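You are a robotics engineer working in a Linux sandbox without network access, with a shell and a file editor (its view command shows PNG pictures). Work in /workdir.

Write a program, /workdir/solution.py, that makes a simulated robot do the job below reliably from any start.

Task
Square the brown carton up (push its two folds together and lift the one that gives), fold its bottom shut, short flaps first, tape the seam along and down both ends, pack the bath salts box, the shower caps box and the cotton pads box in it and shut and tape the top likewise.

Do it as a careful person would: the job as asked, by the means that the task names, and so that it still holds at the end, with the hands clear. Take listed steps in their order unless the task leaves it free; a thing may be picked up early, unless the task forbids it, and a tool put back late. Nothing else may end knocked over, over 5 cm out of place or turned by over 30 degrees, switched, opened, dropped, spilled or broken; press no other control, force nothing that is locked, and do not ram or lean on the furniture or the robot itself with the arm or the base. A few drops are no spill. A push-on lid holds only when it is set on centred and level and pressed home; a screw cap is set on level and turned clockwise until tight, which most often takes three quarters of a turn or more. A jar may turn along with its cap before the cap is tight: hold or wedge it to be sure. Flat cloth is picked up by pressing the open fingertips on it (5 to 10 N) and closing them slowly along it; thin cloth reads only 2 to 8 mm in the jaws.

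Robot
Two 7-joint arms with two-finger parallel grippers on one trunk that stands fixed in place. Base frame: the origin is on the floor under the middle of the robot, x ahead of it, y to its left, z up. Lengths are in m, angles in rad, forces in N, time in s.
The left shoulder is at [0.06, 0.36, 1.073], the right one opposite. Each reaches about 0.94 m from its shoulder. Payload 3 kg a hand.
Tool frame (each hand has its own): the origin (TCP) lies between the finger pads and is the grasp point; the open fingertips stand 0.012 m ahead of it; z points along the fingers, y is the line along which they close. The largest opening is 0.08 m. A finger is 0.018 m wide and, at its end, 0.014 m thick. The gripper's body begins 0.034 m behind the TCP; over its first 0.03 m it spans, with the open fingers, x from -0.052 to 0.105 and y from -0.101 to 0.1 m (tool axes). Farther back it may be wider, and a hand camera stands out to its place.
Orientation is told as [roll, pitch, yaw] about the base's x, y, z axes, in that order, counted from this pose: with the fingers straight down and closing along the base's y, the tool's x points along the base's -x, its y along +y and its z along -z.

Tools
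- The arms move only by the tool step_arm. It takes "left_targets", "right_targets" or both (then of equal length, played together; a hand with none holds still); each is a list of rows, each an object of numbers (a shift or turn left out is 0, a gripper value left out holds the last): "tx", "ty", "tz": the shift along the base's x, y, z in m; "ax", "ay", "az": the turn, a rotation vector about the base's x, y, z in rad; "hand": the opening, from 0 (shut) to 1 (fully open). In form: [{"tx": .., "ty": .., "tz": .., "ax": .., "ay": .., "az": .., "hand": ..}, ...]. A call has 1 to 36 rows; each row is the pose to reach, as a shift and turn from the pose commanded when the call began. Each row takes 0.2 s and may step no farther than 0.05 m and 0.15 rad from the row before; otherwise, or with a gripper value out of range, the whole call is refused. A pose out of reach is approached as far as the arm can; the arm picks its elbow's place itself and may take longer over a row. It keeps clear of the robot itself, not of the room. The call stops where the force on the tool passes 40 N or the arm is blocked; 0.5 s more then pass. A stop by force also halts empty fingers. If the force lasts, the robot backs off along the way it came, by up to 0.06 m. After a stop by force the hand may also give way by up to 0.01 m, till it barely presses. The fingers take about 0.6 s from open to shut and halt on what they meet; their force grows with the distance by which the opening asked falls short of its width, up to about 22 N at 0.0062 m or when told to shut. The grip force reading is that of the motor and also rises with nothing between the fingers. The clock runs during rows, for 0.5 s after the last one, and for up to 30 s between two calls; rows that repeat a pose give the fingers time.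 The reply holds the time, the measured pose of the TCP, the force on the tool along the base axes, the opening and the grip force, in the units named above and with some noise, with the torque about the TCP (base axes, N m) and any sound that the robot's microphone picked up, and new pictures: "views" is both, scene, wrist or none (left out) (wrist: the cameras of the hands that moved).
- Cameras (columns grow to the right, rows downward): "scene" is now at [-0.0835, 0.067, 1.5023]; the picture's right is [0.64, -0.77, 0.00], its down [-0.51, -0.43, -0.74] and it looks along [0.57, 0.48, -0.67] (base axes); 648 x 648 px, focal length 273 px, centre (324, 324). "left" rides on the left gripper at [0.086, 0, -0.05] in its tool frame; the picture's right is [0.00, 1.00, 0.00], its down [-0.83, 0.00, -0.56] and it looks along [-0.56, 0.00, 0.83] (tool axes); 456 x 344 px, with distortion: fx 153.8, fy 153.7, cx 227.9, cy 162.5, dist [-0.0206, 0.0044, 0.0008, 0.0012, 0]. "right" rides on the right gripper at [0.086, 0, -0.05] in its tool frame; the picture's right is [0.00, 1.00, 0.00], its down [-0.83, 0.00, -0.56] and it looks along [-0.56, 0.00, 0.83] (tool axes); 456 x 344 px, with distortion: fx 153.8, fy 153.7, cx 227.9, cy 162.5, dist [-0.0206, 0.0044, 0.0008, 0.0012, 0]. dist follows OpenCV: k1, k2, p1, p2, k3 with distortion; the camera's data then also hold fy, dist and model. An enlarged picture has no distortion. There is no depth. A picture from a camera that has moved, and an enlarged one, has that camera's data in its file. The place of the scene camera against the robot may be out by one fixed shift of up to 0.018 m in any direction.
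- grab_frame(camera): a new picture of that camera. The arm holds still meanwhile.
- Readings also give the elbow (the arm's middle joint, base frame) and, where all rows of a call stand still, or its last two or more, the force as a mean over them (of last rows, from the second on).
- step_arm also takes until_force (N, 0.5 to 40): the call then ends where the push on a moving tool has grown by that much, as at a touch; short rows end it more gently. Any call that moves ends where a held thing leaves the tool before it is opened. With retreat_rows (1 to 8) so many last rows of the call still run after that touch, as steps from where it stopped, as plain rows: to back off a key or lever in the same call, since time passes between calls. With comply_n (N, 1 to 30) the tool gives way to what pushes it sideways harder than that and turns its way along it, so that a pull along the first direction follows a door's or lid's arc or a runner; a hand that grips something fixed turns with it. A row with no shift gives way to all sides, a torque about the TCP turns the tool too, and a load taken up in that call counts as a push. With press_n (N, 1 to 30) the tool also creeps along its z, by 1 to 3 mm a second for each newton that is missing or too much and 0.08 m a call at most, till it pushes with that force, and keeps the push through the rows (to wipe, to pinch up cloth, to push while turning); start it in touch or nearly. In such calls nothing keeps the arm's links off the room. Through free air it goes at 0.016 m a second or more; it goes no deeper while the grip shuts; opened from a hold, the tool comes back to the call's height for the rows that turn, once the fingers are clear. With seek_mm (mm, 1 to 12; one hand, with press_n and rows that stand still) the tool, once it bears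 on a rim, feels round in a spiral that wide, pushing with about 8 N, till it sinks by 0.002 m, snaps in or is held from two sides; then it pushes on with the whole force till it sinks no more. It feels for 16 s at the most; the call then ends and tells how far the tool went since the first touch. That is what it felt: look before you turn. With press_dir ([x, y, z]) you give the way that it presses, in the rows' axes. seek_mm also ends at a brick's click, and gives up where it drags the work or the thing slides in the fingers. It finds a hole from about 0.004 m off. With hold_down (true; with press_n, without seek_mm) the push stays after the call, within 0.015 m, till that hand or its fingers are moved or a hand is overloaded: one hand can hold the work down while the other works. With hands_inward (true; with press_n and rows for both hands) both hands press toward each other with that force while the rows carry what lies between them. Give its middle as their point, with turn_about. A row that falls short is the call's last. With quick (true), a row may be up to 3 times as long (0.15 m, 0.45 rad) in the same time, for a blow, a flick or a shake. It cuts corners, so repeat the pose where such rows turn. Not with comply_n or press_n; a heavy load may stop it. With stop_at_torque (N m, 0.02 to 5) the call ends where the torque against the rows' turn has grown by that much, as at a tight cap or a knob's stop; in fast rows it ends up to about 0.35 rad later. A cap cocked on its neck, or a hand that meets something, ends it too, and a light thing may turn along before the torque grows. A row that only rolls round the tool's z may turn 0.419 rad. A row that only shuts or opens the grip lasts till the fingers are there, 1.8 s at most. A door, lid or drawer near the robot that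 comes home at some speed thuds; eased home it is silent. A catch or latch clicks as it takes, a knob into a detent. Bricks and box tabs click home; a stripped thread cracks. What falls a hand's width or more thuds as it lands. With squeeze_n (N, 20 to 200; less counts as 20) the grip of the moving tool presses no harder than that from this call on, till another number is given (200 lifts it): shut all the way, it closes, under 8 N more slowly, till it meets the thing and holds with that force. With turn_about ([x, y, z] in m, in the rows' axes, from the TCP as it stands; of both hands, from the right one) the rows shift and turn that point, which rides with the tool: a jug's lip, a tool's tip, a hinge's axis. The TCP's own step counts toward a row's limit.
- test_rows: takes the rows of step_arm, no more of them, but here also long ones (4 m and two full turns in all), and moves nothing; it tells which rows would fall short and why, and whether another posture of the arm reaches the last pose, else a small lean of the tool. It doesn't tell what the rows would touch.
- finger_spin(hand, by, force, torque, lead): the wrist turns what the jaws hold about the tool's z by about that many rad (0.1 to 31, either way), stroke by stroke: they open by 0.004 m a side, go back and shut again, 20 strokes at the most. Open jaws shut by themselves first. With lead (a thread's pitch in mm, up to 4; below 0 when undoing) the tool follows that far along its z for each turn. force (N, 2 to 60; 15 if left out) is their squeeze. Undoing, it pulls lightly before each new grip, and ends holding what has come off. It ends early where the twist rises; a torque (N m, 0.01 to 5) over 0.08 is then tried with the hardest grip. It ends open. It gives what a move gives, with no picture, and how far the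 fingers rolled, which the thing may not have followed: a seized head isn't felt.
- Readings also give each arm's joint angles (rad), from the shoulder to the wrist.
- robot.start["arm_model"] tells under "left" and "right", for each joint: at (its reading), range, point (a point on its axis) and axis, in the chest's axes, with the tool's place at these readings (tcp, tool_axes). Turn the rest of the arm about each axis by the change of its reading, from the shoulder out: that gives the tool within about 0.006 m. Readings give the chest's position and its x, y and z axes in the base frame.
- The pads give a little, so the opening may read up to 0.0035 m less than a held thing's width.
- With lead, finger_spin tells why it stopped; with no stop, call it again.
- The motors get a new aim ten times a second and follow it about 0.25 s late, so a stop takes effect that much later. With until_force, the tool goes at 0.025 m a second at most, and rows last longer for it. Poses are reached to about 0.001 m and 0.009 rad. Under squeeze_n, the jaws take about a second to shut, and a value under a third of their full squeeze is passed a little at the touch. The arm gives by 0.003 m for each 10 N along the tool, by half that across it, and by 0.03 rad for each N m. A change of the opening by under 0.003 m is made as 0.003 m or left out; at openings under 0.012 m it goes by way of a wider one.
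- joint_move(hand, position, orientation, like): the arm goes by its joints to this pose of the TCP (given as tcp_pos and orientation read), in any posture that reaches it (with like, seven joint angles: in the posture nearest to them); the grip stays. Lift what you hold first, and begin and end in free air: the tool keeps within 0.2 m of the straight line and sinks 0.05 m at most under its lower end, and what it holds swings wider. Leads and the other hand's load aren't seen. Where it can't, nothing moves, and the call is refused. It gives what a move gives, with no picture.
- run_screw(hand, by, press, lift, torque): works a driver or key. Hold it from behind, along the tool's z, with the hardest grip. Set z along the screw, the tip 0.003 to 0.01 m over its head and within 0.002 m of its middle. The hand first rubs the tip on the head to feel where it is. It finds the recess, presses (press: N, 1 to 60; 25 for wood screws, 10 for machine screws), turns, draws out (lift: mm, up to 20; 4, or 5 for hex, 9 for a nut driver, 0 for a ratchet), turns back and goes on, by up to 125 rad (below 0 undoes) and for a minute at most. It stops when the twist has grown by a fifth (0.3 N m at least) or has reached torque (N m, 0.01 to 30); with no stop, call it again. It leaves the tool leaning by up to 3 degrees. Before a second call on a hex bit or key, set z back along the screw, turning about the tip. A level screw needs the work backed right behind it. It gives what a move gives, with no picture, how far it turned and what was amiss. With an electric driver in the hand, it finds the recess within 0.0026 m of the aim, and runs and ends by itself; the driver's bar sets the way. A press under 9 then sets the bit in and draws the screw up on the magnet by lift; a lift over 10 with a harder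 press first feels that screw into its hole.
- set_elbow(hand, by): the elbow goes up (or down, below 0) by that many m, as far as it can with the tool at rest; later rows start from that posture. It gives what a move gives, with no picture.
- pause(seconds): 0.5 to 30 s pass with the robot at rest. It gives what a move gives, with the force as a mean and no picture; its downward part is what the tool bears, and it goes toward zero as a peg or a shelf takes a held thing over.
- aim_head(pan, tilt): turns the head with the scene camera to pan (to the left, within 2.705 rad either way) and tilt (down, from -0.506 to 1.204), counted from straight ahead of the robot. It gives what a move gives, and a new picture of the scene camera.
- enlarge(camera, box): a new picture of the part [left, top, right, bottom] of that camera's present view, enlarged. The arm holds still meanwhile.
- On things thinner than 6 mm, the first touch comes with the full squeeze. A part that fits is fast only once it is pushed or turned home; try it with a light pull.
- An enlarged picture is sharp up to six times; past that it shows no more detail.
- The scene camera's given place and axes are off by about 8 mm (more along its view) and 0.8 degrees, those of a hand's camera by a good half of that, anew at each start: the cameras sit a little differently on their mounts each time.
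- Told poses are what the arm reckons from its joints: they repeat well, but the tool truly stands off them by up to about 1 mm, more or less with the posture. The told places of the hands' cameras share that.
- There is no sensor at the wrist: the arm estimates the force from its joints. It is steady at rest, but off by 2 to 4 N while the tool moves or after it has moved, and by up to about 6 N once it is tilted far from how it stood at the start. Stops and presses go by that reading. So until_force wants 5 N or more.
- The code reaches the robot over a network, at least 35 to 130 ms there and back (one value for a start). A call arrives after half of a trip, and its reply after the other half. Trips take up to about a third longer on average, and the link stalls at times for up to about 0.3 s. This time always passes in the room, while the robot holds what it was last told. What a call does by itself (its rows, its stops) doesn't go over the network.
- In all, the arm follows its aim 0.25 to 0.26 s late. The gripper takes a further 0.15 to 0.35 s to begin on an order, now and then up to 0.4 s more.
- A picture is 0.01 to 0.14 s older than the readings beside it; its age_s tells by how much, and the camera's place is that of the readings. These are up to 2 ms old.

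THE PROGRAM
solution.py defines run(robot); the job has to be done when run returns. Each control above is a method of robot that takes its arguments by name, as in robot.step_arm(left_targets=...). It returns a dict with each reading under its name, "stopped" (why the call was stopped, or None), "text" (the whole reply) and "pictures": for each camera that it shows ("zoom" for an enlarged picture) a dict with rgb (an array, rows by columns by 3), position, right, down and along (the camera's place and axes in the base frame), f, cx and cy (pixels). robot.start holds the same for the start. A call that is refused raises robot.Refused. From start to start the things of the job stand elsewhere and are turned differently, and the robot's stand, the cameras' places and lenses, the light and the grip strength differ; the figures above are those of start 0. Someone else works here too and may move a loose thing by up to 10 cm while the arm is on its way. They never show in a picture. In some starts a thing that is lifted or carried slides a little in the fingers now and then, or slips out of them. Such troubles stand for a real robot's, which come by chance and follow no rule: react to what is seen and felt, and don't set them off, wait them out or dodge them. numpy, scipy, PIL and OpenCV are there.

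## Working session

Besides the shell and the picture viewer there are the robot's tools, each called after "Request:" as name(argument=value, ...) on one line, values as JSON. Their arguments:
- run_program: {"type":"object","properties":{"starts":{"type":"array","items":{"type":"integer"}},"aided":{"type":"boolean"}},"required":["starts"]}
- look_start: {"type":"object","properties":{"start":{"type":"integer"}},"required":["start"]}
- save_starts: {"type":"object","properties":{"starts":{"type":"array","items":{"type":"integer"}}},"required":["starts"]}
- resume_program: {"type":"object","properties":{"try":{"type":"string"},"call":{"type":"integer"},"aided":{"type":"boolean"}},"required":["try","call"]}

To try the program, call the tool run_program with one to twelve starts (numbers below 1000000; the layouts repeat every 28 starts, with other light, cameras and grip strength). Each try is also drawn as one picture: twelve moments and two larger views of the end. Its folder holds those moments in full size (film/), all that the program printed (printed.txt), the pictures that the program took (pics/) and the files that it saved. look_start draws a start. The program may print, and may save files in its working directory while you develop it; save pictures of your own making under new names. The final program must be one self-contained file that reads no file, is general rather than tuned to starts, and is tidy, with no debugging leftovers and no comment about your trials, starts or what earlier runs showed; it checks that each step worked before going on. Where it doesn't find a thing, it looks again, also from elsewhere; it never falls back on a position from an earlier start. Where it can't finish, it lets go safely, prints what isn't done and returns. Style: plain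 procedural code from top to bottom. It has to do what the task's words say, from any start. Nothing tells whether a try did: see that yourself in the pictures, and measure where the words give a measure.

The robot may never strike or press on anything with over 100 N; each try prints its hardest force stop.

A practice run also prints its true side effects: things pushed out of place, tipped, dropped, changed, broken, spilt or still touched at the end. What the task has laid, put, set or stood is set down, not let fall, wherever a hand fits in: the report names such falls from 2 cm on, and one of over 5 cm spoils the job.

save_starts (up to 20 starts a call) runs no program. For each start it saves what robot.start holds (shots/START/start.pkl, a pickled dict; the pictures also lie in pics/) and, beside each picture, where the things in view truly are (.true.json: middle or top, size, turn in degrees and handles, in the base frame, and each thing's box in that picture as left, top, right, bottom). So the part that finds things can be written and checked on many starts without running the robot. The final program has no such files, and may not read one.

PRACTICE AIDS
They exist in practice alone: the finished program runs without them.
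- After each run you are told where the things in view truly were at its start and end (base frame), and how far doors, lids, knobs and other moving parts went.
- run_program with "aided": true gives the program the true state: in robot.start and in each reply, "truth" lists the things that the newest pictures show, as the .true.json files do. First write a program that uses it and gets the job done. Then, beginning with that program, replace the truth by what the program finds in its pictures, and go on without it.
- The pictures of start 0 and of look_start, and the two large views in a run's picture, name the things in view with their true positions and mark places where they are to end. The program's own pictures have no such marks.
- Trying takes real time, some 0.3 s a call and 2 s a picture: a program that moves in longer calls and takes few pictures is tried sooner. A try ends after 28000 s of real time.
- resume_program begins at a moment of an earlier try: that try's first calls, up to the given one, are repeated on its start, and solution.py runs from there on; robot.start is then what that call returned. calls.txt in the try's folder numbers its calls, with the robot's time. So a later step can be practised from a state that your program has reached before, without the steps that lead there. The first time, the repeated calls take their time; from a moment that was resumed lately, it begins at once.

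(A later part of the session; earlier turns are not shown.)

```bash
cd /workdir && cat src/a_base.py src/e_tape.py
```

```text
"""Set up a flat carton, tape its bottom, pack three boxes into it, then shut and tape its top.

Lengths are in metres, angles in degrees, poses are 4 x 4 matrices in the base frame.
Things are found by fitting their known shapes to their colours in the scene camera,
which is first calibrated on the two hands. The table's height is found by touch.
"""
import itertools
import re
from contextlib import suppress
from types import SimpleNamespace

import cv2
import numpy as np
from scipy.optimize import least_squares, minimize
from scipy.spatial.transform import Rotation

X, Y, Z = np.eye(3)
CUBE = np.array(list(itertools.product((-0.5, 0.5), repeat=3)))

# The robot.
SIDE = {"left": 1, "right": -1}
DOWN = np.diag([-1.0, 1.0, -1.0, 1.0])      # fingers down, hand camera toward the robot
TIP = 0.012                                 # fingertips ahead of the TCP
FINGER = 0.009                              # half a finger's width
JAWS = 0.08                                 # largest opening
REACH = 0.775                               # from a shoulder, with the fingers down
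FAR_REACH = 0.9                             # with the fingers leaning outward
CREEP = 0.002                               # a row's step at which a hand meets things softly
MARK = (0.0922, 0.0, -0.0659)               # middle of the hand camera's black housing
MARK_SIZE, MARK_TILT = 0.024, -34.2

# The carton. Its frame lies on the table, with x along the long walls.
LONG, SHORT, FLAP, CARD = 0.21, 0.14, 0.071, 0.004
BLANK = np.array([LONG + SHORT, 0.238, 0.013])     # folded flat
RIM = {"bottom": 0.167, "top": 0.098}       # height of the long flaps' hinges with that end up

# The boxes.
BOXES = {
    "bath salts box": (0.085, 0.05, 0.05),
    "shower caps box": (0.09, 0.052, 0.032),
    "cotton pads box": (0.08, 0.054, 0.054),
}

# The tape gun. Its frame lies in its middle, with x toward the nose and z up as it lies.
GUN_HEIGHT = 0.0295
ROLL, ROLL_RADIUS = np.array([0.037, 0.009, 0.0]), 0.054
ROLLER, ROLLER_RADIUS = np.array([0.141, -0.05, 0.0]), 0.0125
HANDLE, HANDLE_SIZE = np.array([-0.0887, -0.016, 0.002]), (0.1274, 0.018, 0.029)
GUN_GRASP = np.array([[-1, 0, 0, -0.026], [0, 1, 0, -0.016], [0, 0, -1, -0.004], [0, 0, 0, 1]])
GUN_TAIL = np.array([[-1, 0, 0, -0.13], [0, 1, 0, -0.016], [0, 0, -1, 0.002], [0, 0, 0, 1]])
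TAPE = 0.048

# Tints as (log red/green, log blue/green), counted from the table's own.
TINTS = {
    "table": (0.0, 0.0),
    "white": (0.14, 0.16),
    "carton": (0.35, -0.16),
    "bath salts box": (0.27, 0.58),
    "shower caps box": (-0.6, 0.16),
    "cotton pads box": (0.48, 0.26),
    "tape gun": (1.15, 0.04),
    "tape": (0.59, -0.65),
}

job = SimpleNamespace()                     # the robot, and what has been measured so far


class Trouble(Exception):
    """A step did not work."""


class Slipped(Trouble):
    """A thing has left the hand that held it."""


# ---------------------------------------------------------------- geometry

def sin(angle):
    return np.sin(np.radians(angle))


def cos(angle):
    return np.cos(np.radians(angle))


def wrap(angle, period=360):
    return (angle + period / 2) % period - period / 2


def rigid(point, rotation):
    pose = np.eye(4)
    pose[:3, :3], pose[:3, 3] = rotation, point
    return pose


def shift(x=0.0, y=0.0, z=0.0):
    return rigid((x, y, z), np.eye(3))


def turn(axis, angle):
    return rigid((0, 0, 0), Rotation.from_rotvec(np.multiply(axis, angle), degrees=True).as_matrix())


def level(x, y, z, yaw):
    return shift(x, y, z) @ turn(Z, yaw)


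def inverse(pose):
    return np.linalg.inv(pose)


def apply(pose, points):
    return np.asarray(points, float) @ pose[:3, :3].T + pose[:3, 3]


def heading(pose):
    return np.degrees(np.arctan2(pose[1, 0], pose[0, 0]))


def change(start, end):
    """The shift and the rotation vector (rad) that lead from one pose to another."""
    return end[:3, 3] - start[:3, 3], Rotation.from_matrix(end[:3, :3] @ start[:3, :3].T).as_rotvec()


def between(start, end, part):
    way, swing = change(start, end)
    return rigid(start[:3, 3] + way * part, Rotation.from_rotvec(swing * part).as_matrix() @ start[:3, :3])


def raised(pose, height):
    return shift(z=height) @ pose


def tips(x, y, z, yaw=0.0, lean=0.0):
    """The tool's pose with its fingertips at a point; a positive lean lowers the hand camera."""
    return level(x, y, z, yaw) @ turn(Y, -lean) @ DOWN @ shift(z=-TIP)


def from_shoulder(hand, points):
    return np.asarray(points)[..., :2] - (0.06, 0.36 * SIDE[hand])


def stretch(hand, points):
    return np.linalg.norm(from_shoulder(hand, points), axis=-1)


def away(hand, point):
    """The level direction from a shoulder to a point."""
    return np.append(from_shoulder(hand, point), 0) / stretch(hand, point)


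# ---------------------------------------------------------------- motion

def call(control, **arguments):
    try:
        reply = getattr(job.robot, control)(**arguments)
    except job.robot.Refused as refusal:
        raise Trouble(f"{control} was refused: {refusal}") from refusal
    if "left_tcp_pos" in reply:
        job.reading = reply
    job.heard += " ".join(line for line in reply["text"].splitlines() if line.startswith("heard"))
    return reply


def measured(hand):
    rotation = Rotation.from_euler("xyz", job.reading[hand + "_orientation"]).as_matrix()
    return rigid(job.reading[hand + "_tcp_pos"], rotation) @ DOWN


def force(hand):
    return np.array(job.reading[hand + "_force"])


def opening(hand):
    return job.reading[hand + "_opening"]


def move(left=None, right=None, jaws=None, step=0.04, swing=0.13, spare=2, **options):
    """Lead one hand or both through poses, in step. Tells whether a touch ended the move.

    step (m) and swing (rad) are the most that one row may cover. After a jolt on meeting or
    on leaving something hard, a move goes on `spare` times.
    """
    ways = {hand: [job.aim[hand], *np.reshape(way, (-1, 4, 4))]
            for hand, way in zip(SIDE, (left, right)) if way is not None}
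    poses = []
    for leg in range(max(len(way) for way in ways.values()) - 1):
        legs = {hand: (way + way[-1:] * (leg + 1))[leg:leg + 2] for hand, way in ways.items()}
        sizes = np.linalg.norm([change(*ends) for ends in legs.values()], axis=2) / (step, swing)
        count = max(1, int(np.ceil(sizes.max() - 1e-6)))
        poses += [{hand: between(*ends, (i + 1) / count) for hand, ends in legs.items()} for i in range(count)]
    for first in range(0, len(poses), 36):
        part = poses[first:first + 36]
        targets = {hand + "_targets": [row(job.aim[hand], pose[hand], jaws) for pose in part] for hand in ways}
        reply = call("step_arm", **targets, **options)
        job.aim.update(part[-1])
        if reply["stopped"] or "out of reach" in reply["text"]:
            take_bearings(ways)
            why = reply["stopped"] or "a pose is out of reach"
            jolt = re.search(r"row (\d+).*passed its limit", why)
            if "as much as was asked" in why or (jolt and "until_force" in options):
                return True
            meeting = step <= 0.012
            if jolt and spare and (meeting or jolt[1] == "1"):
                rest = {hand: [pose[hand] for pose in poses[first + int(jolt[1]) - 1:]] for hand in ways}
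                return move(**rest, jaws=jaws, step=CREEP if meeting else step, swing=swing, spare=spare - 1, **options)
            raise (Slipped if "left the tool" in why else Trouble)(why)
    return False


def row(start, end, jaws):
    values = dict(zip(("tx", "ty", "tz", "ax", "ay", "az"), np.concatenate(change(start, end)).tolist()))
    return values if jaws is None else {**values, "hand": float(jaws)}


def move_both(pairs, **options):
    """Lead both hands through (left, right) pairs of poses."""
    return move(*zip(*pairs), **options)


def move_one(hand, way, **options):
    return move(**{hand: way}, **options)


def set_jaws(hand, jaws, **options):
    move_one(hand, job.aim[hand], jaws=jaws, step=0.01, **options)


def take_bearings(hands):
    """Count further moves from the measured poses; the hands must be at rest and touch nothing."""
    job.aim.update({hand: measured(hand) for hand in hands})


def lift_elbow(hand):
    """Bring an elbow back up if it has sunk to one side."""
    wrist, elbow = from_shoulder(hand, [apply(job.aim[hand], -0.2 * Z), job.reading[hand + "_elbow"]])
    if abs(np.linalg.det([wrist, elbow])) > 0.07 * np.linalg.norm(wrist):
        call("set_elbow", hand=hand, by=0.2)


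def withdraw(rests):
    """Take hands up and then to poses of rest, with their elbows up and out of the scene camera's view."""
    move(**{hand: [raised(job.aim[hand], max(0.0, job.table + 0.27 - job.aim[hand][2, 3])), rest, rest, rest]
            for hand, rest in rests.items()})
    for hand in rests:
        lift_elbow(hand)
    take_bearings(rests)


def stand_aside(hands=tuple(SIDE)):
    withdraw({hand: job.spot @ tips(-0.13, 0.38 * SIDE[hand], 0.34) for hand in hands})


def clear_view():
    withdraw({hand: tips(0.43, 0.5 * side, 1.15) for hand, side in SIDE.items()})


# ---------------------------------------------------------------- taping

WALL = LONG / 2 + CARD + ROLLER_RADIUS      # the roller's axis when it touches an end wall


def take_handle(hand, grasp):
    """One go at the tape gun's handle, at a pose in the gun's frame. Tells whether the jaws hold it."""
    move_one(hand, shift(-0.03, 0.06 * SIDE[hand], 0.14) @ job.gun @ grasp, jaws=0.6)
    before, job.gun = job.gun, find_gun(job.gun)
    if np.linalg.norm(apply(job.gun, HANDLE) - apply(before, HANDLE)) > 0.004:
        return False
    behind = job.gun @ shift(-0.008) @ grasp
    move_one(hand, [raised(behind, 0.1), raised(behind, 0.05)], step=0.025)
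    if not move_one(hand, behind, step=0.005, until_force=8):
        set_jaws(hand, 0.4)
        move_one(hand, job.gun @ shift(0.002) @ grasp, step=0.003)
        set_jaws(hand, 0.255, squeeze_n=20)
        set_jaws(hand, 0, squeeze_n=200)
        if 0.018 < opening(hand) < 0.03:
            job.gun_home = job.gun if job.gun_home is None else job.gun_home
            return True
        set_jaws(hand, 0.6)
    move_one(hand, raised(job.aim[hand], 0.1), step=0.02)
    return False


def release_handle(hand):
    set_jaws(hand, 0.6)
    move_one(hand, [raised(job.aim[hand], up) @ shift(0.006) for up in (0, 0.1)], step=0.02)


def slide_gun(goal):
    """Slide the tape gun to a pose by the end of its handle, with the hand that gets it farthest."""
    for _ in range(6):
        job.gun = find_gun(job.gun)
        if np.all(np.linalg.norm(change(job.gun, goal), axis=1) < (0.018, 0.2)):
            return
        way = np.array([between(job.gun, goal, part) for part in np.linspace(0, 1, 11)])
        tails = (way @ GUN_TAIL)[:, :3, 3]
        reached = {hand: np.cumprod(stretch(hand, tails) < FAR_REACH - 0.035).sum() for hand in ("right", "left")}
        hand = max(reached, key=reached.get)
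        if reached[hand] < 2:
            break
        farthest = max(tails[:reached[hand]], key=lambda tail: stretch(hand, tail))
        axis = np.cross(away(hand, farthest), Z) @ (job.gun @ GUN_TAIL)[:3, :3]
        grasp = GUN_TAIL @ turn(axis, np.interp(stretch(hand, farthest), (REACH, FAR_REACH), (0, 36)))
        if take_handle(hand, grasp):
            move_one(hand, way[:reached[hand]] @ grasp, step=0.012, swing=0.06)
            job.gun = job.aim[hand] @ inverse(grasp)
            release_handle(hand)
        stand_aside([hand])
    raise Trouble("the tape gun does not slide to its place")


def fetch_gun():
    """See to it that the tape gun lies within the right hand's reach and as clear of the work as can be."""
    def flaw(gun, margin):
        beyond = stretch("right", (gun @ GUN_GRASP)[:3, 3]) - REACH
        return 10 * max(0, beyond + margin / 2) + max(0, margin - clearance(gun, job.spot))

    job.gun = find_gun(job.gun)
    if flaw(job.gun, 0) > 0:
        on_right = apply(inverse(job.spot), table_grid())[..., 1] < 0
        places = [level(x, y, job.table + GUN_HEIGHT, heading(like)) @ shift(*-ROLL)
                  for x, y, _ in table_grid()[on_right & (job.inside > 0.04)][::3] for like in (job.gun, job.spot)]
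        best = min(places, key=lambda gun: (flaw(gun, 0.02), np.linalg.norm(gun - job.gun)))
        if flaw(best, 0.02) < flaw(job.gun, 0):
            slide_gun(best)


def return_gun():
    slide_gun(job.gun_home)


def pick_gun():
    """Grasp the handle with a finger against the roll, which keeps the gun from twisting in the jaws."""
    for _ in range(4):
        fetch_gun()
        if take_handle("right", GUN_GRASP):
            job.held = inverse(GUN_GRASP)
            return
    raise Trouble("the tape gun cannot be grasped")


def put_gun_down(end):
    """Take both hands off the carton and lay the tape gun where it was taken."""
    if job.aim["left"][2, 3] < job.table + 0.25:
        move(outward("left", job.aim["left"], 0.05, 0.07), step=0.02)
    stand_aside(["left"])
    if opening("right") < 0.018:
        return
    beside = outward("right", gun_pose(end, -0.05, 0.09, 20), 0.22, 0)
    lift = apply(beside @ job.held, ROLLER)[2] - apply(job.aim["right"] @ job.held, ROLLER)[2]
    down = job.gun @ inverse(job.held)
    way = [raised(job.aim["right"], max(0.0, lift - 0.03)), beside, shift(-0.03, 0, 0.2) @ down, raised(down, 0.025)]
    move(right=way, step=0.02, swing=0.06)
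    move(right=down, step=0.004, until_force=10)
    release_handle("right")


def gun_pose(end, x, z, slant):
    """The right hand with the roller over the seam's line; the handle slants back from upright."""
    roller = job.carton @ shift(x, 0, RIM[end] + CARD / 2 + z)
    return roller @ turn(X, 90) @ turn(Z, slant - 90) @ shift(*-ROLLER) @ inverse(job.held)


def roll_to(end, *points, step=0.005):
    """Lead the roller through (x, z, slant) points. Tells what was heard on the way."""
    way = []
    for point in points:
        count = 1 + int(abs(point[2] - job.roller[2]) / 3)
        way += [gun_pose(end, *one) for one in np.linspace(job.roller, point, count + 1)[1:]]
        job.roller = point
    job.heard = ""
    move(right=way, step=step, swing=0.06)
    return job.heard


def tape_wall(end, side, heights, slant, pushes):
    """Press the roller on an end wall, harder until the tape is heard to pull. Tells at how many heights it was."""
    taken = 0
    for z in heights:
        pulled = False
        while not pulled:
            pulled = "rip" in roll_to(end, (side * (WALL - pushes[0]), z, slant), step=0.003)
            if pulled or len(pushes) == 1:
                break
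            pushes = pushes[1:]
        taken += pulled
    return taken


def lay_strip(end):
    """Run one strip up the far wall, along the seam and down the near wall and cut it. Tells whether it took."""
    job.roller = (WALL + 0.012, 0.08, 0)
    move(right=raised(job.aim["right"], 0.03), step=0.005)
    move(right=[raised(job.aim["right"], 0.12), outward("right", gun_pose(end, 0, 0.09, 0), 0.12, 0),
                gun_pose(end, 0.02, 0.09, 0)], step=0.02, swing=0.06)
    lift_elbow("right")
    find_held_gun()
    move(right=gun_pose(end, *job.roller), step=0.02, swing=0.06)
    holding = job.carton @ tips(-0.07, 0, RIM[end] - 0.008)
    move([raised(holding, 0.13), raised(holding, 0.07)], jaws=1)
    move(raised(holding, 0.015), step=0.008)
    move(holding, step=0.003)

    roll_to(end, (WALL + 0.008, -0.04, 0), step=0.015)
    far = tape_wall(end, 1, (-0.04, -0.012), 0, (0.008, 0.012, 0.016, 0.02))
    over, on = ROLLER_RADIUS + 0.008, ROLLER_RADIUS - 0.003
    roll_to(end, (WALL + 0.002, -0.006, 0), (WALL, over, 0), (0.102, over, 0), step=0.008)
    if "rip" not in roll_to(end, (0.102, on, 0), (0.075, on, 0), step=0.004) and not far:
        return False
    move(raised(holding, 0.06), step=0.015)
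    move(outward("left", holding, 0.2, 0.06))
    roll_to(end, (-0.04, on, 10))
    holding = shift(*0.04 * job.carton[:3, 0]) @ at_long_flap(end, "left", 90, 45, 0.025)
    move([outward("left", holding, 0.1, 0.07), raised(holding, 0.02)], jaws=0.6)
    move(raised(holding, -0.006), step=0.005)
    roll_to(end, (-0.104, on, 10))
    roll_to(end, (-0.112, over, 15), (-WALL - 0.008, over, 50), (-WALL - 0.008, -0.014, 85), step=0.012)
    near = tape_wall(end, -1, (-0.014, -0.04), 85, (0.003, 0.005, 0.007, 0.01))

    heard = roll_to(end, (-WALL - 0.001, -0.04, 85), (-WALL - 0.001, -0.04, 33), step=0.012)
    if "snap" not in heard:
        heard += roll_to(end, (-WALL, -0.04, 25))
    heard += roll_to(end, (-WALL - 0.025, -0.03, 33), (-WALL - 0.025, 0.06, 33), step=0.015)
    return far == near == 2 and "snap" in heard


def tape(end):
    """Tape a seam, with a further strip if one is not heard and seen to be whole."""
    for _ in range(4):
        whole = False
        pick_gun()
        with suppress(Trouble):
            whole = lay_strip(end)
        with suppress(Slipped):
            put_gun_down(end)
        stand_aside()
        job.carton = find_carton(job.carton, end, short=90, long=90 if whole else 60)[0]
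        if whole and seam_is_taped(end):
            return
    raise Trouble("the tape does not hold")
```

```bash
cd /workdir && cat src/b_vision.py src/c_front.py
```

```text
# ---------------------------------------------------------------- vision

def corrected(picture, error):
    """The picture with its camera shifted by error[:3] and turned by error[3:] (rad)."""
    rotation = Rotation.from_rotvec(error[3:])
    axes = {axis: rotation.apply(picture[axis]) for axis in ("right", "down", "along")}
    return {**picture, **axes, "position": picture["position"] + error[:3]}


def project(picture, points):
    rays = np.asarray(points) - picture["position"]
    flat = np.stack([rays @ picture["right"], rays @ picture["down"]], -1) / (rays @ picture["along"])[..., None]
    return flat * picture["f"] + (picture["cx"], picture["cy"])


def look_round():
    job.overview = corrected(call("grab_frame", camera="scene")["pictures"]["scene"], job.camera_error)
    return job.overview


def look_at(point, radius):
    """An enlarged picture of what lies within a radius of a point."""
    scene = job.overview
    depth = (point - scene["position"]) @ scene["along"]
    half = max(54.0, radius * scene["f"] / depth)
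    middle = np.clip(project(scene, point), half, len(scene["rgb"]) - half)
    box = np.concatenate([middle - half, middle + half]).tolist()
    return corrected(call("enlarge", camera="scene", box=box)["pictures"]["zoom"], job.camera_error)


def sample(picture, values, points):
    """What a map of the picture's size holds where a grid of points appears."""
    pixels = (project(picture, points) - 0.5).astype(np.float32)
    return cv2.remap(values, pixels, None, cv2.INTER_LINEAR)


def tint(picture):
    logs = np.log(cv2.GaussianBlur(picture["rgb"].astype(np.float32), (0, 0), 1.0) + 3)
    return logs[..., ::2] - logs[..., 1:2]


def evidence(picture, *names, others=0.0):
    """A map that is 1 on the named things' colours, -1 on the table's and `others` elsewhere."""
    distances = np.linalg.norm((tint(picture) - job.table_tint)[:, :, None] - list(TINTS.values()), axis=3)
    named = np.isin(list(TINTS), names)[distances.argmin(2)]
    return np.float32(np.where(named, 1, np.where(distances[..., 0] < 0.1, -1, others)))


def silhouette(picture, parts):
    """The mask of a shape, which is a list of convex parts given by their corners."""
    mask = np.zeros(picture["rgb"].shape[:2], np.uint8)
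    for part in parts:
        corners = np.round((project(picture, part) - 0.5) * 16).astype(np.int32)
        cv2.fillConvexPoly(mask, cv2.convexHull(corners), 1, shift=4)
    return mask


def fit(picture, signs, shape, guess, spread):
    """The values near a guess for which shape(*values) covers the most evidence, and its mean there."""
    def misfit(steps):
        mask = silhouette(picture, shape(*(guess + steps * spread)))
        return 2 * steps @ steps - cv2.mean(signs, mask)[0] * cv2.countNonZero(mask)

    steps = np.zeros(len(guess))
    for size in (1.0, -1.0, 0.5, -0.2):
        simplex = np.vstack([steps, steps + size * np.eye(len(steps))])
        options = {"initial_simplex": simplex, "xatol": 0.02, "fatol": 5, "maxfev": 60 * len(steps)}
        steps = minimize(misfit, steps, method="Nelder-Mead", options=options).x
    values = guess + steps * spread
    return values, cv2.mean(signs, silhouette(picture, shape(*values)))[0]


def table_grid():
    xs, ys = np.meshgrid(np.arange(0.25, 1.15, 0.005), np.arange(-1.0, 1.0, 0.005), indexing="ij")
    return np.dstack([xs, ys, np.full_like(xs, job.table)])


def map_table():
    """Find the table's tint, and for each point of the grid how far it lies inside the table's edge."""
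    picture = look_round()
    tints = sample(picture, tint(picture), table_grid())
    middle = tints[40:130, 60:340].reshape(-1, 2)
    green = -middle.sum(1)
    low, high = np.percentile(green, (70, 90))
    job.table_tint = np.median(middle[(green >= low) & (green <= high)], axis=0)
    top = np.uint8(np.linalg.norm(cv2.blur(tints, (3, 3)) - job.table_tint, axis=2) < 0.08)
    top = cv2.morphologyEx(top, cv2.MORPH_OPEN, np.ones((7, 7), np.uint8))
    outlines = cv2.findContours(top, cv2.RETR_EXTERNAL, cv2.CHAIN_APPROX_SIMPLE)[0]
    outlines = [outline for outline in outlines if cv2.contourArea(outline) > 2000]
    if not outlines:
        raise Trouble("the table is not to be seen")
    top = cv2.fillConvexPoly(np.zeros_like(top), cv2.convexHull(np.vstack(outlines)), 1)
    top[4:] &= top[:-4].copy()              # the board's front face looks like more of the top
    paper = np.uint8(sample(picture, evidence(picture, "white"), table_grid()) > 0.5)
    paper = cv2.morphologyEx(paper * top, cv2.MORPH_OPEN, np.ones((3, 3), np.uint8))
    paper = cv2.morphologyEx(paper, cv2.MORPH_CLOSE, np.ones((5, 5), np.uint8))
    job.top = top.copy()
    for outline in cv2.findContours(paper, cv2.RETR_EXTERNAL, cv2.CHAIN_APPROX_SIMPLE)[0]:
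        if cv2.contourArea(outline) > 1000: # the leaflet
            cv2.drawContours(top, [cv2.convexHull(outline)], 0, 0, 11)
            cv2.fillConvexPoly(top, cv2.convexHull(outline), 0)
    job.inside = cv2.distanceTransform(top, cv2.DIST_L2, 5) * 0.005


def spot_colour(name, size):
    """Roughly where on the table the largest patch of a thing's colour lies, as (x, y)."""
    picture = look_round()
    grid = table_grid() + Z * size[2] / 2
    patch = sample(picture, np.maximum(evidence(picture, name), 0), grid) * job.top
    patch = cv2.GaussianBlur(patch, (0, 0), size[1] / 3 / 0.005)
    return grid[np.unravel_index(patch.argmax(), patch.shape)][:2]


def fit_lying(picture, signs, parts, near, yaws):
    """The best pose on the table of a rigid shape anywhere in a picture, and how well it fits."""
    def shape(x, y, yaw):
        return [apply(level(x, y, job.table, yaw), part) for part in parts]

    def small(image):
        return cv2.resize(np.float32(image), None, fx=0.25, fy=0.25, interpolation=cv2.INTER_AREA)

    origin = np.array([*near, job.table])
    pixels_per_metre = (project(picture, origin + 0.01 * np.array([X, Y])) - project(picture, origin)).T / 0.01
    field, trials = np.pad(small(signs), 60), []
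    for yaw in yaws:
        scores = cv2.matchTemplate(field, small(silhouette(picture, shape(*near, yaw))), cv2.TM_CCORR)
        _, score, _, corner = cv2.minMaxLoc(scores)
        trials.append((score, *(near + np.linalg.solve(pixels_per_metre, 4 * (np.array(corner) - 60))), yaw))
    (x, y, yaw), quality = fit(picture, signs, shape, np.array(max(trials)[1:]), (0.008, 0.008, 8))
    return level(x, y, job.table, yaw), quality


def find(name, parts, size, near=None, period=180, least=0.35):
    """Look for a thing lying on the table: near where it was seen, then everywhere, then with the arms aside.

    Gives its pose and the picture.
    """
    for attempt in range(3):
        if attempt == 2:
            clear_view()
        middle = near[:2, 3] if near is not None and attempt == 0 else spot_colour(name, size)
        picture = look_at(np.array([*middle, job.table]), 0.1 + size[0] / 2)
        pose, quality = fit_lying(picture, evidence(picture, name), parts, middle, range(0, period, 10))
        if quality > least:
            return pose, picture
    raise Trouble(f"the {name} is not to be seen")


def block(size):
    return (CUBE + Z / 2) * size


def disc(middle, radius):
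    angles = np.arange(0, 360, 15)
    return middle + radius * (np.outer(cos(angles), X) + np.outer(sin(angles), Y))


def find_box(name, near=None):
    return find(name, [block(BOXES[name])], BOXES[name], near)[0]


def find_gun(near=None):
    """The lying tape gun, told by its red handle and hub."""
    parts = [part + GUN_HEIGHT * Z for part in (HANDLE + CUBE * HANDLE_SIZE, disc(ROLL + 0.0247 * Z, 0.037))]
    return raised(find("tape gun", parts, (0.2, 0.12, 0.08), near, 360, 0.7)[0], GUN_HEIGHT)


def find_held_gun():
    """How the upright tape gun sits in the right hand, told by its handle: it can slide and pivot between the pads."""
    def sitting(along, deeper, pivot):
        return shift(along, 0, deeper) @ turn(Y, pivot) @ inverse(GUN_GRASP)

    def shape(*slide):
        free_end = HANDLE - 0.0137 * X + CUBE * (0.1, 0.014, 0.032)
        core = HANDLE + 0.03 * X + CUBE * (HANDLE_SIZE[0], 0.012, 0.012)
        return [apply(measured("right") @ sitting(*slide), part) for part in (free_end, core)]

    picture = look_at(measured("right")[:3, 3], 0.17)
    signs = cv2.morphologyEx(evidence(picture, "tape gun", others=-1), cv2.MORPH_CLOSE, np.ones((15, 1), np.uint8))
    slide, quality = fit(picture, signs, shape, np.zeros(3), (0.006, 0.006, 4))
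    if quality < 0.45:
        raise Trouble("the tape gun does not sit in the hand")
    job.held = sitting(*slide)


def find_blank(near=None):
    """The middle of the flat carton, with x toward the fold that gives: the wide upper panel's side."""
    def shape(x, y, yaw):
        wide, narrow = block((LONG, BLANK[1], CARD)), block((SHORT, BLANK[1] - 2 * CARD, CARD))
        panels = [wide - X * SHORT / 2, narrow + (LONG / 2, 0, CARD / 2),
                  wide + (SHORT / 2, 0, BLANK[2] - CARD), narrow + (-LONG / 2, 0, BLANK[2] / 2)]
        return [apply(level(x, y, job.table, yaw), panel) for panel in panels]

    def slot_contrast(pose):
        along = np.concatenate([np.linspace(-0.11, -0.055, 20), np.linspace(0.055, 0.11, 20)])
        strip = [[(x + (SHORT - LONG) / 2, y, BLANK[2]) for y in along] for x in np.linspace(-0.01, 0.01, 21)]
        return np.ptp(sample(picture, np.float32(picture["rgb"][..., 0]), apply(pose, strip)).mean(1))

    rough, picture = find("carton", [block(BLANK)], BLANK, near, least=0.85)
    rough = max((rough, rough @ turn(Z, 180)), key=slot_contrast)
    guess = np.array([*rough[:2, 3], heading(rough)])
    (x, y, yaw), _ = fit(picture, evidence(picture, "carton", others=-0.5), shape, guess, (0.004, 0.004, 2))
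    return level(x, y, job.table, yaw)


def find_tube(near, angle):
    """The carton as it lies on a long wall: the middle of that wall, and how far it has opened."""
    def shape(x, y, yaw, opened):
        rise = SHORT * np.array([cos(opened), 0, sin(opened)]) + 2 * CARD * Z
        floor = block((LONG + CARD, BLANK[1], 0))
        return [apply(level(x, y, job.table, yaw), np.vstack([floor, floor + rise]))]

    return fit_carton(shape, near, [angle], [10])


def find_carton(near, end, short=0, long=0):
    """The standing carton: its pose and how far its two short and two long upper flaps lean inward."""
    def shape(x, y, yaw, skew, *flaps):
        pose = level(x, y, job.table, yaw) @ rigid((0, 0, 0), np.column_stack([X, Y + X * sin(skew), Z]))
        parts = [block((LONG, SHORT + 2 * CARD, RIM[end])),
                 block((LONG + 2 * CARD, SHORT, RIM[end] - 2 * CARD)) + CARD * Z]
        for wall, angle in zip((0, 180, 90, -90), flaps):
            out, width, height = (SHORT, LONG, RIM[end]) if wall % 180 else (LONG, SHORT, RIM[end] - CARD)
            hinge = turn(Z, wall) @ shift((out + CARD) / 2, 0, height)
            parts.append(apply(hinge @ turn(Y, -angle), block((CARD, width - CARD, FLAP))))
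        return [apply(pose, part) for part in parts]

    pose, angles = fit_carton(shape, near, [0, short, short, long, long], [4, 20, 20, 15, 15])
    return pose, angles[1:3], angles[3:]


def note_backdrop(blank):
    """Remember what looks like card but isn't the carton, such as the drawings on the leaflet."""
    picture = job.overview
    brown = np.uint8(evidence(picture, "carton", "tape") > 0)
    brown[silhouette(picture, [apply(blank, block(BLANK + 0.03))]) > 0] = 0
    job.backdrop = np.float32(cv2.dilate(brown, np.ones((3, 3), np.uint8)))


def rays(picture):
    """For each pixel, a point that it sees."""
    rows, columns = np.indices(picture["rgb"].shape[:2])[..., None] + 0.5
    across = (columns - picture["cx"]) * picture["right"] + (rows - picture["cy"]) * picture["down"]
    return picture["position"] + picture["along"] + across / picture["f"]


def fit_carton(shape, near, angles, spreads):
    for attempt in range(2):
        if attempt:
            clear_view()
        picture = look_at(near[:3, 3] + 0.1 * Z, 0.25)
        guess = np.array([*near[:2, 3], heading(near), *angles])
        signs = evidence(picture, "carton", "tape", others=-0.5)
        signs *= 1 - sample(job.overview, job.backdrop, rays(picture))
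        values, quality = fit(picture, signs, shape, guess, [0.015, 0.015, 6, *spreads])
        if quality > 0.55:
            return level(*values[:2], job.table, values[2]), values[3:]
    raise Trouble("the carton does not stand as it should")


def seam_is_taped(end):
    """Whether tape shows all along the seam and on the near wall: it is less blue than the card beside it."""
    picture = look_at(apply(job.carton, RIM[end] * Z), 0.17)
    stations = [(x, RIM[end] + CARD / 2) for x in np.linspace(-0.09, 0.09, 9)]
    stations += [(-LONG / 2 - CARD, RIM[end] - depth) for depth in (0.018, 0.033)]
    points = [[(x, y, z) for y in (-0.05, -0.01, 0.01, 0.05)] for x, z in stations]
    blue = sample(picture, tint(picture), apply(job.carton, points))[..., 1]
    return min(blue @ (0.5, -0.5, -0.5, 0.5)) > 0.15


# ---------------------------------------------------------------- getting ready

def find_mark(picture, hand_pose, window):
    """Where a hand camera's black housing shows, within a window of where it should."""
    corners = apply(hand_pose @ shift(*MARK) @ turn(Y, MARK_TILT), CUBE * MARK_SIZE)
    mask = silhouette(picture, [corners])
    left, top, width, height = cv2.boundingRect(mask)
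    pattern = np.float32(np.pad(mask[top:top + height, left:left + width], 8))
    pattern = cv2.GaussianBlur(pattern, (0, 0), 2.5) - pattern
    shade = np.pad(np.log(np.float32(picture["rgb"].max(2)) + 8), window + 8, mode="edge")
    shade = shade[top:top + height + 2 * window + 16, left:left + width + 2 * window + 16]
    corner = cv2.minMaxLoc(cv2.matchTemplate(shade, pattern, cv2.TM_CCORR))[3]
    return project(picture, apply(hand_pose, MARK)) + corner - window


def calibrate_camera():
    """Show the scene camera both hands in several places and work out how it truly sits."""
    job.overview = call("aim_head", pan=0.0, tilt=0.8)["pictures"]["scene"]
    views = []
    for x, y, z, roll in ((0.48, 0.22, 1.12, 0), (0.62, 0.25, 0.98, 45), (0.5, 0.22, 0.88, 30),
                          (0.68, 0.22, 0.87, 0), (0.68, 0.42, 0.87, 0), (0.48, 0.42, 0.87, 0)):
        pair = [shift(x, y * side, z) @ turn(X, -roll * side) @ turn(Z, 60 * side) @ DOWN for side in (1, -1)]
        move_both([pair] * 3, jaws=1)
        for hand in SIDE:
            views.append((look_at(apply(measured(hand), MARK), 0.0), measured(hand)))

    def misses(error):
        return (np.array([project(corrected(view, error), apply(pose, MARK)) for view, pose in views]) - marks).ravel()

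    error = np.zeros(6)
    for window in (120, 30, 10):
        marks = [find_mark(corrected(view, error), pose, window) for view, pose in views]
        error = least_squares(misses, error, loss="soft_l1", x_scale=0.001).x
    if np.median(np.abs(misses(error))) > 2:
        raise Trouble("the scene camera does not show the hands clearly")
    job.camera_error = error


def nearer_hand(point):
    return min(SIDE, key=lambda hand: stretch(hand, point))


def feel_table():
    """Touch the middle of the flat carton to learn the table's height."""
    clear_view()
    map_table()
    blank = find_blank()
    for _ in range(3):
        point = blank[:3, 3]
        hand = nearer_hand(point)
        above = tips(*point)
        move_one(hand, [raised(above, 0.2), raised(above, 0.045)], jaws=0.3)
        if not move_one(hand, raised(above, -0.03), step=CREEP, until_force=6):
            raise Trouble("the table is not to be felt")
        job.table = measured(hand)[2, 3] - TIP - BLANK[2]
        clear_view()
        blank = find_blank(blank)
        if np.linalg.norm(blank[:2, 3] - point[:2]) < 0.06:
            map_table()
            note_backdrop(blank)
            return
    raise Trouble("the carton does not lie still")


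def parking_place(spot, taken, gap):
    """The best place for a box that is clear of the work at a spot and of taken places, or None."""
    grid = table_grid()
    ahead, left, _ = np.moveaxis(apply(inverse(spot), grid), 2, 0)
    free = (left > 0.3) & (left < 0.6) & (job.inside > 0.04) & (stretch("left", grid) < REACH) & (grid[..., 0] > 0.45)
    for point in taken:
        free &= np.linalg.norm(grid - point, axis=2) > gap
    awkward = np.abs(ahead + 0.14) + 0.5 * np.abs(left - 0.4)
    return grid[free][awkward[free].argmin()] if free.any() else None


def clearance(gun, spot):
    """How far the tape gun lies outside the room where the arms pass low when they work at a spot."""
    outline = np.vstack([HANDLE + CUBE * HANDLE_SIZE, disc(ROLL, ROLL_RADIUS)])
    return (np.abs(apply(inverse(spot) @ gun, outline)[:, :2]) - (0.11, 0.34)).max(1).min()


def choose_spot():
    """Pick the work spot: as straight ahead as the table, the tape gun and room for the boxes allow."""
    def nearest_spot(bearing, room):
        distance = 0.63
        for offset in (0, LONG / 2, -LONG / 2):
            ahead, left, _ = apply(turn(Z, -bearing), table_grid()[job.inside > room - abs(offset) / 3]).T
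            distance = max(distance, ahead[np.abs(left - offset) < 0.005].min(initial=1.0))
        return turn(Z, bearing) @ shift(distance, 0, job.table)

    def usable(spot):
        if max(stretch("left", apply(spot, 0.041 * X)), stretch("right", spot[:3, 3])) > REACH + 0.015:
            return False
        places = []
        while len(places) < len(BOXES) and (place := parking_place(spot, places, 0.115)) is not None:
            places.append(place)
        return len(places) == len(BOXES)

    def awkward(spot):
        return clearance(job.gun, spot) < 0.01, abs(heading(spot)) + 400 * np.linalg.norm(spot[:2, 3])

    job.gun = find_gun()
    for room in (0.09, 0.08, 0.07):
        if spots := list(filter(usable, (nearest_spot(bearing, room) for bearing in range(-17, 18)))):
            job.spot = min(spots, key=awkward)
            return
    raise Trouble("there is no room on the table where both hands reach")


def slide_box(name, way):
    """Press lightly on a box that the left hand cannot grasp and slide it along a way."""
    top = job.boxes[name][:3, 3] + Z * BOXES[name][2]
    start = top - 0.008 * way / np.linalg.norm(way)
    hand = nearer_hand(start)
    out = away(hand, start)
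    start -= out * max(0.0, stretch(hand, start) - FAR_REACH)
    lean = np.interp(stretch(hand, [start, start + way]).max(), (0.76, FAR_REACH), (0, 45))
    yaw = np.degrees(np.arctan2(out[1], out[0])) - 170 * SIDE[hand]     # the hand camera away from the table
    on = raised(tips(*start, yaw, -lean), FINGER * sin(lean) - 0.003)
    halfway = tips(*(start - out * max(0.0, stretch(hand, start) - 0.7))[:2], job.table + 0.22, yaw / 2)
    move_one(hand, [halfway, raised(on, 0.04)], jaws=0.2)
    if not move_one(hand, raised(on, 0.008), step=0.008, until_force=8):
        move_one(hand, on, step=0.001)
        move_one(hand, shift(*way) @ on, step=0.012)
    move_one(hand, raised(job.aim[hand], 0.04), step=0.015)
    move_one(hand, halfway)
    stand_aside([hand])


def hemmed_in(name):
    """Whether another box stands where the fingers have to go down."""
    def outline(pose, size):
        return cv2.minAreaRect(np.float32(1000 * apply(pose, block(size))[:, :2]))

    fingers = outline(job.boxes[name], (0.024, BOXES[name][1] + 0.05, 0))
    return any(cv2.rotatedRectangleIntersection(fingers, outline(box, BOXES[other]))[0]
               for other, box in job.boxes.items() if other != name)


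def pick_box(name, depth, offset=0.0):
    """One go at a box with the left hand, the fingertips `depth` down its sides and `offset` from its middle.

    Tells whether the box is in the hand. If not, it has moved or has been slid to a better place.
    """
    _, width, height = BOXES[name]
    box, wide = job.boxes[name], (width + 0.018) / JAWS
    beyond = stretch("left", box[:3, 3]) - REACH
    if beyond > 0.01:
        slide_box(name, -(beyond + 0.02) * away("left", box[:3, 3]))
        return False
    grasp = level(*box[:3, 3], wrap(heading(box) + 30, 180) - 30) @ tips(-offset, 0, height - depth)
    move(raised(grasp, 0.11), jaws=wide)
    moved = inverse(box) @ find_box(name, box)
    if np.linalg.norm(moved[:3, 3]) > 0.007 or abs(wrap(heading(moved), 180)) > 8:
        return False
    move([raised(grasp, 0.11), raised(grasp, 0.05)], step=0.03)
    if move(grasp, step=0.005, until_force=8):
        stand_aside(["left"])
        job.boxes[name] = box = find_box(name, box)
        if hemmed_in(name):
            slide_box(name, -0.06 * np.sign(box[:2, 0] @ from_shoulder("left", box[:3, 3])) * box[:3, 0])
        return False
    set_jaws("left", 0, squeeze_n=20)
    if abs(opening("left") - width) > 0.006:
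        set_jaws("left", wide)
        return False
    move(raised(grasp, 0.02), step=0.01)
    return True


def park_box(name, place):
    depth = 0.018
    with suppress(Slipped):
        if pick_box(name, depth):
            down = level(*place, heading(job.spot)) @ tips(0, 0, BOXES[name][2] - depth)
            move([raised(job.aim["left"], 0.05), raised(down, 0.07), raised(down, 0.016)], step=0.03)
            move(down, step=0.004, until_force=8)
            set_jaws("left", (BOXES[name][1] + 0.018) / JAWS)
    stand_aside(["left"])


def make_room():
    """Move the boxes that lie in the way, close together or out of reach to the left of the spot."""
    def others(name):
        return [box[:3, 3] for other, box in job.boxes.items() if other != name]

    def astray(name):
        box = job.boxes[name]
        return (apply(inverse(job.spot) @ box, block(BOXES[name]))[:, 1].min() < 0.262
                or stretch("left", box[:3, 3]) > REACH + 0.01
                or np.linalg.norm(others(name) - box[:3, 3], axis=1).min() < 0.09 or hemmed_in(name))

    job.boxes = dict.fromkeys(BOXES)
    for _ in range(16):
        job.boxes = {name: find_box(name, box) for name, box in job.boxes.items()}
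        if not any(map(astray, BOXES)):
            return
        name = min(filter(astray, BOXES), key=lambda one: (hemmed_in(one), stretch("left", job.boxes[one][:3, 3])))
        places = [parking_place(job.spot, others(name), gap) for gap in (0.11, 0.1)]
        if places[-1] is None:
            break
        park_box(name, places[places[0] is None])
        job.boxes[name] = None
    raise Trouble("the boxes are still in the way")


def centre_blank():
    """Press on the flat carton and slide it to the spot, the fold that gives to the right."""
    goal = job.spot @ level(0, -SHORT / 2 - 0.015, 0, -90)
    blank = find_blank()
    for _ in range(8):
        yaw = wrap(heading(goal) - heading(blank))
        if np.linalg.norm(goal[:3, 3] - blank[:3, 3]) < 0.01 and abs(yaw) < 3:
            job.carton = blank @ shift(-SHORT / 2)
            return
        yaw = np.clip(yaw, -45, 45)
        start = level(*blank[:3, 3], heading(job.spot) - yaw / 2)
        presses = {hand: tips(0, 0.1 * side, BLANK[2] - 0.006 - 0.001 * side, -90 * side) for hand, side in SIDE.items()}
        if any(stretch(hand, (start @ press)[:3, 3]) > REACH for hand, press in presses.items()):
            yaw, presses = 0, {nearer_hand(blank[:3, 3]): tips(0, 0, BLANK[2] - 0.005)}
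        slid = level(*goal[:3, 3], heading(start))
        way = [slid @ turn(Z, yaw * part) for part in np.linspace(0, 1, 6)]
        for poses, step in (([raised(start, 0.15), raised(start, 0.02)], 0.04), ([start], 0.005), (way, 0.015),
                            ([raised(way[-1], 0.03)], 0.01)):
            move(**{hand: [pose @ press for pose in poses] for hand, press in presses.items()}, jaws=0.5, step=step)
        stand_aside()
        blank = find_blank(goal)
    raise Trouble("the flat carton does not slide to the work spot")
```

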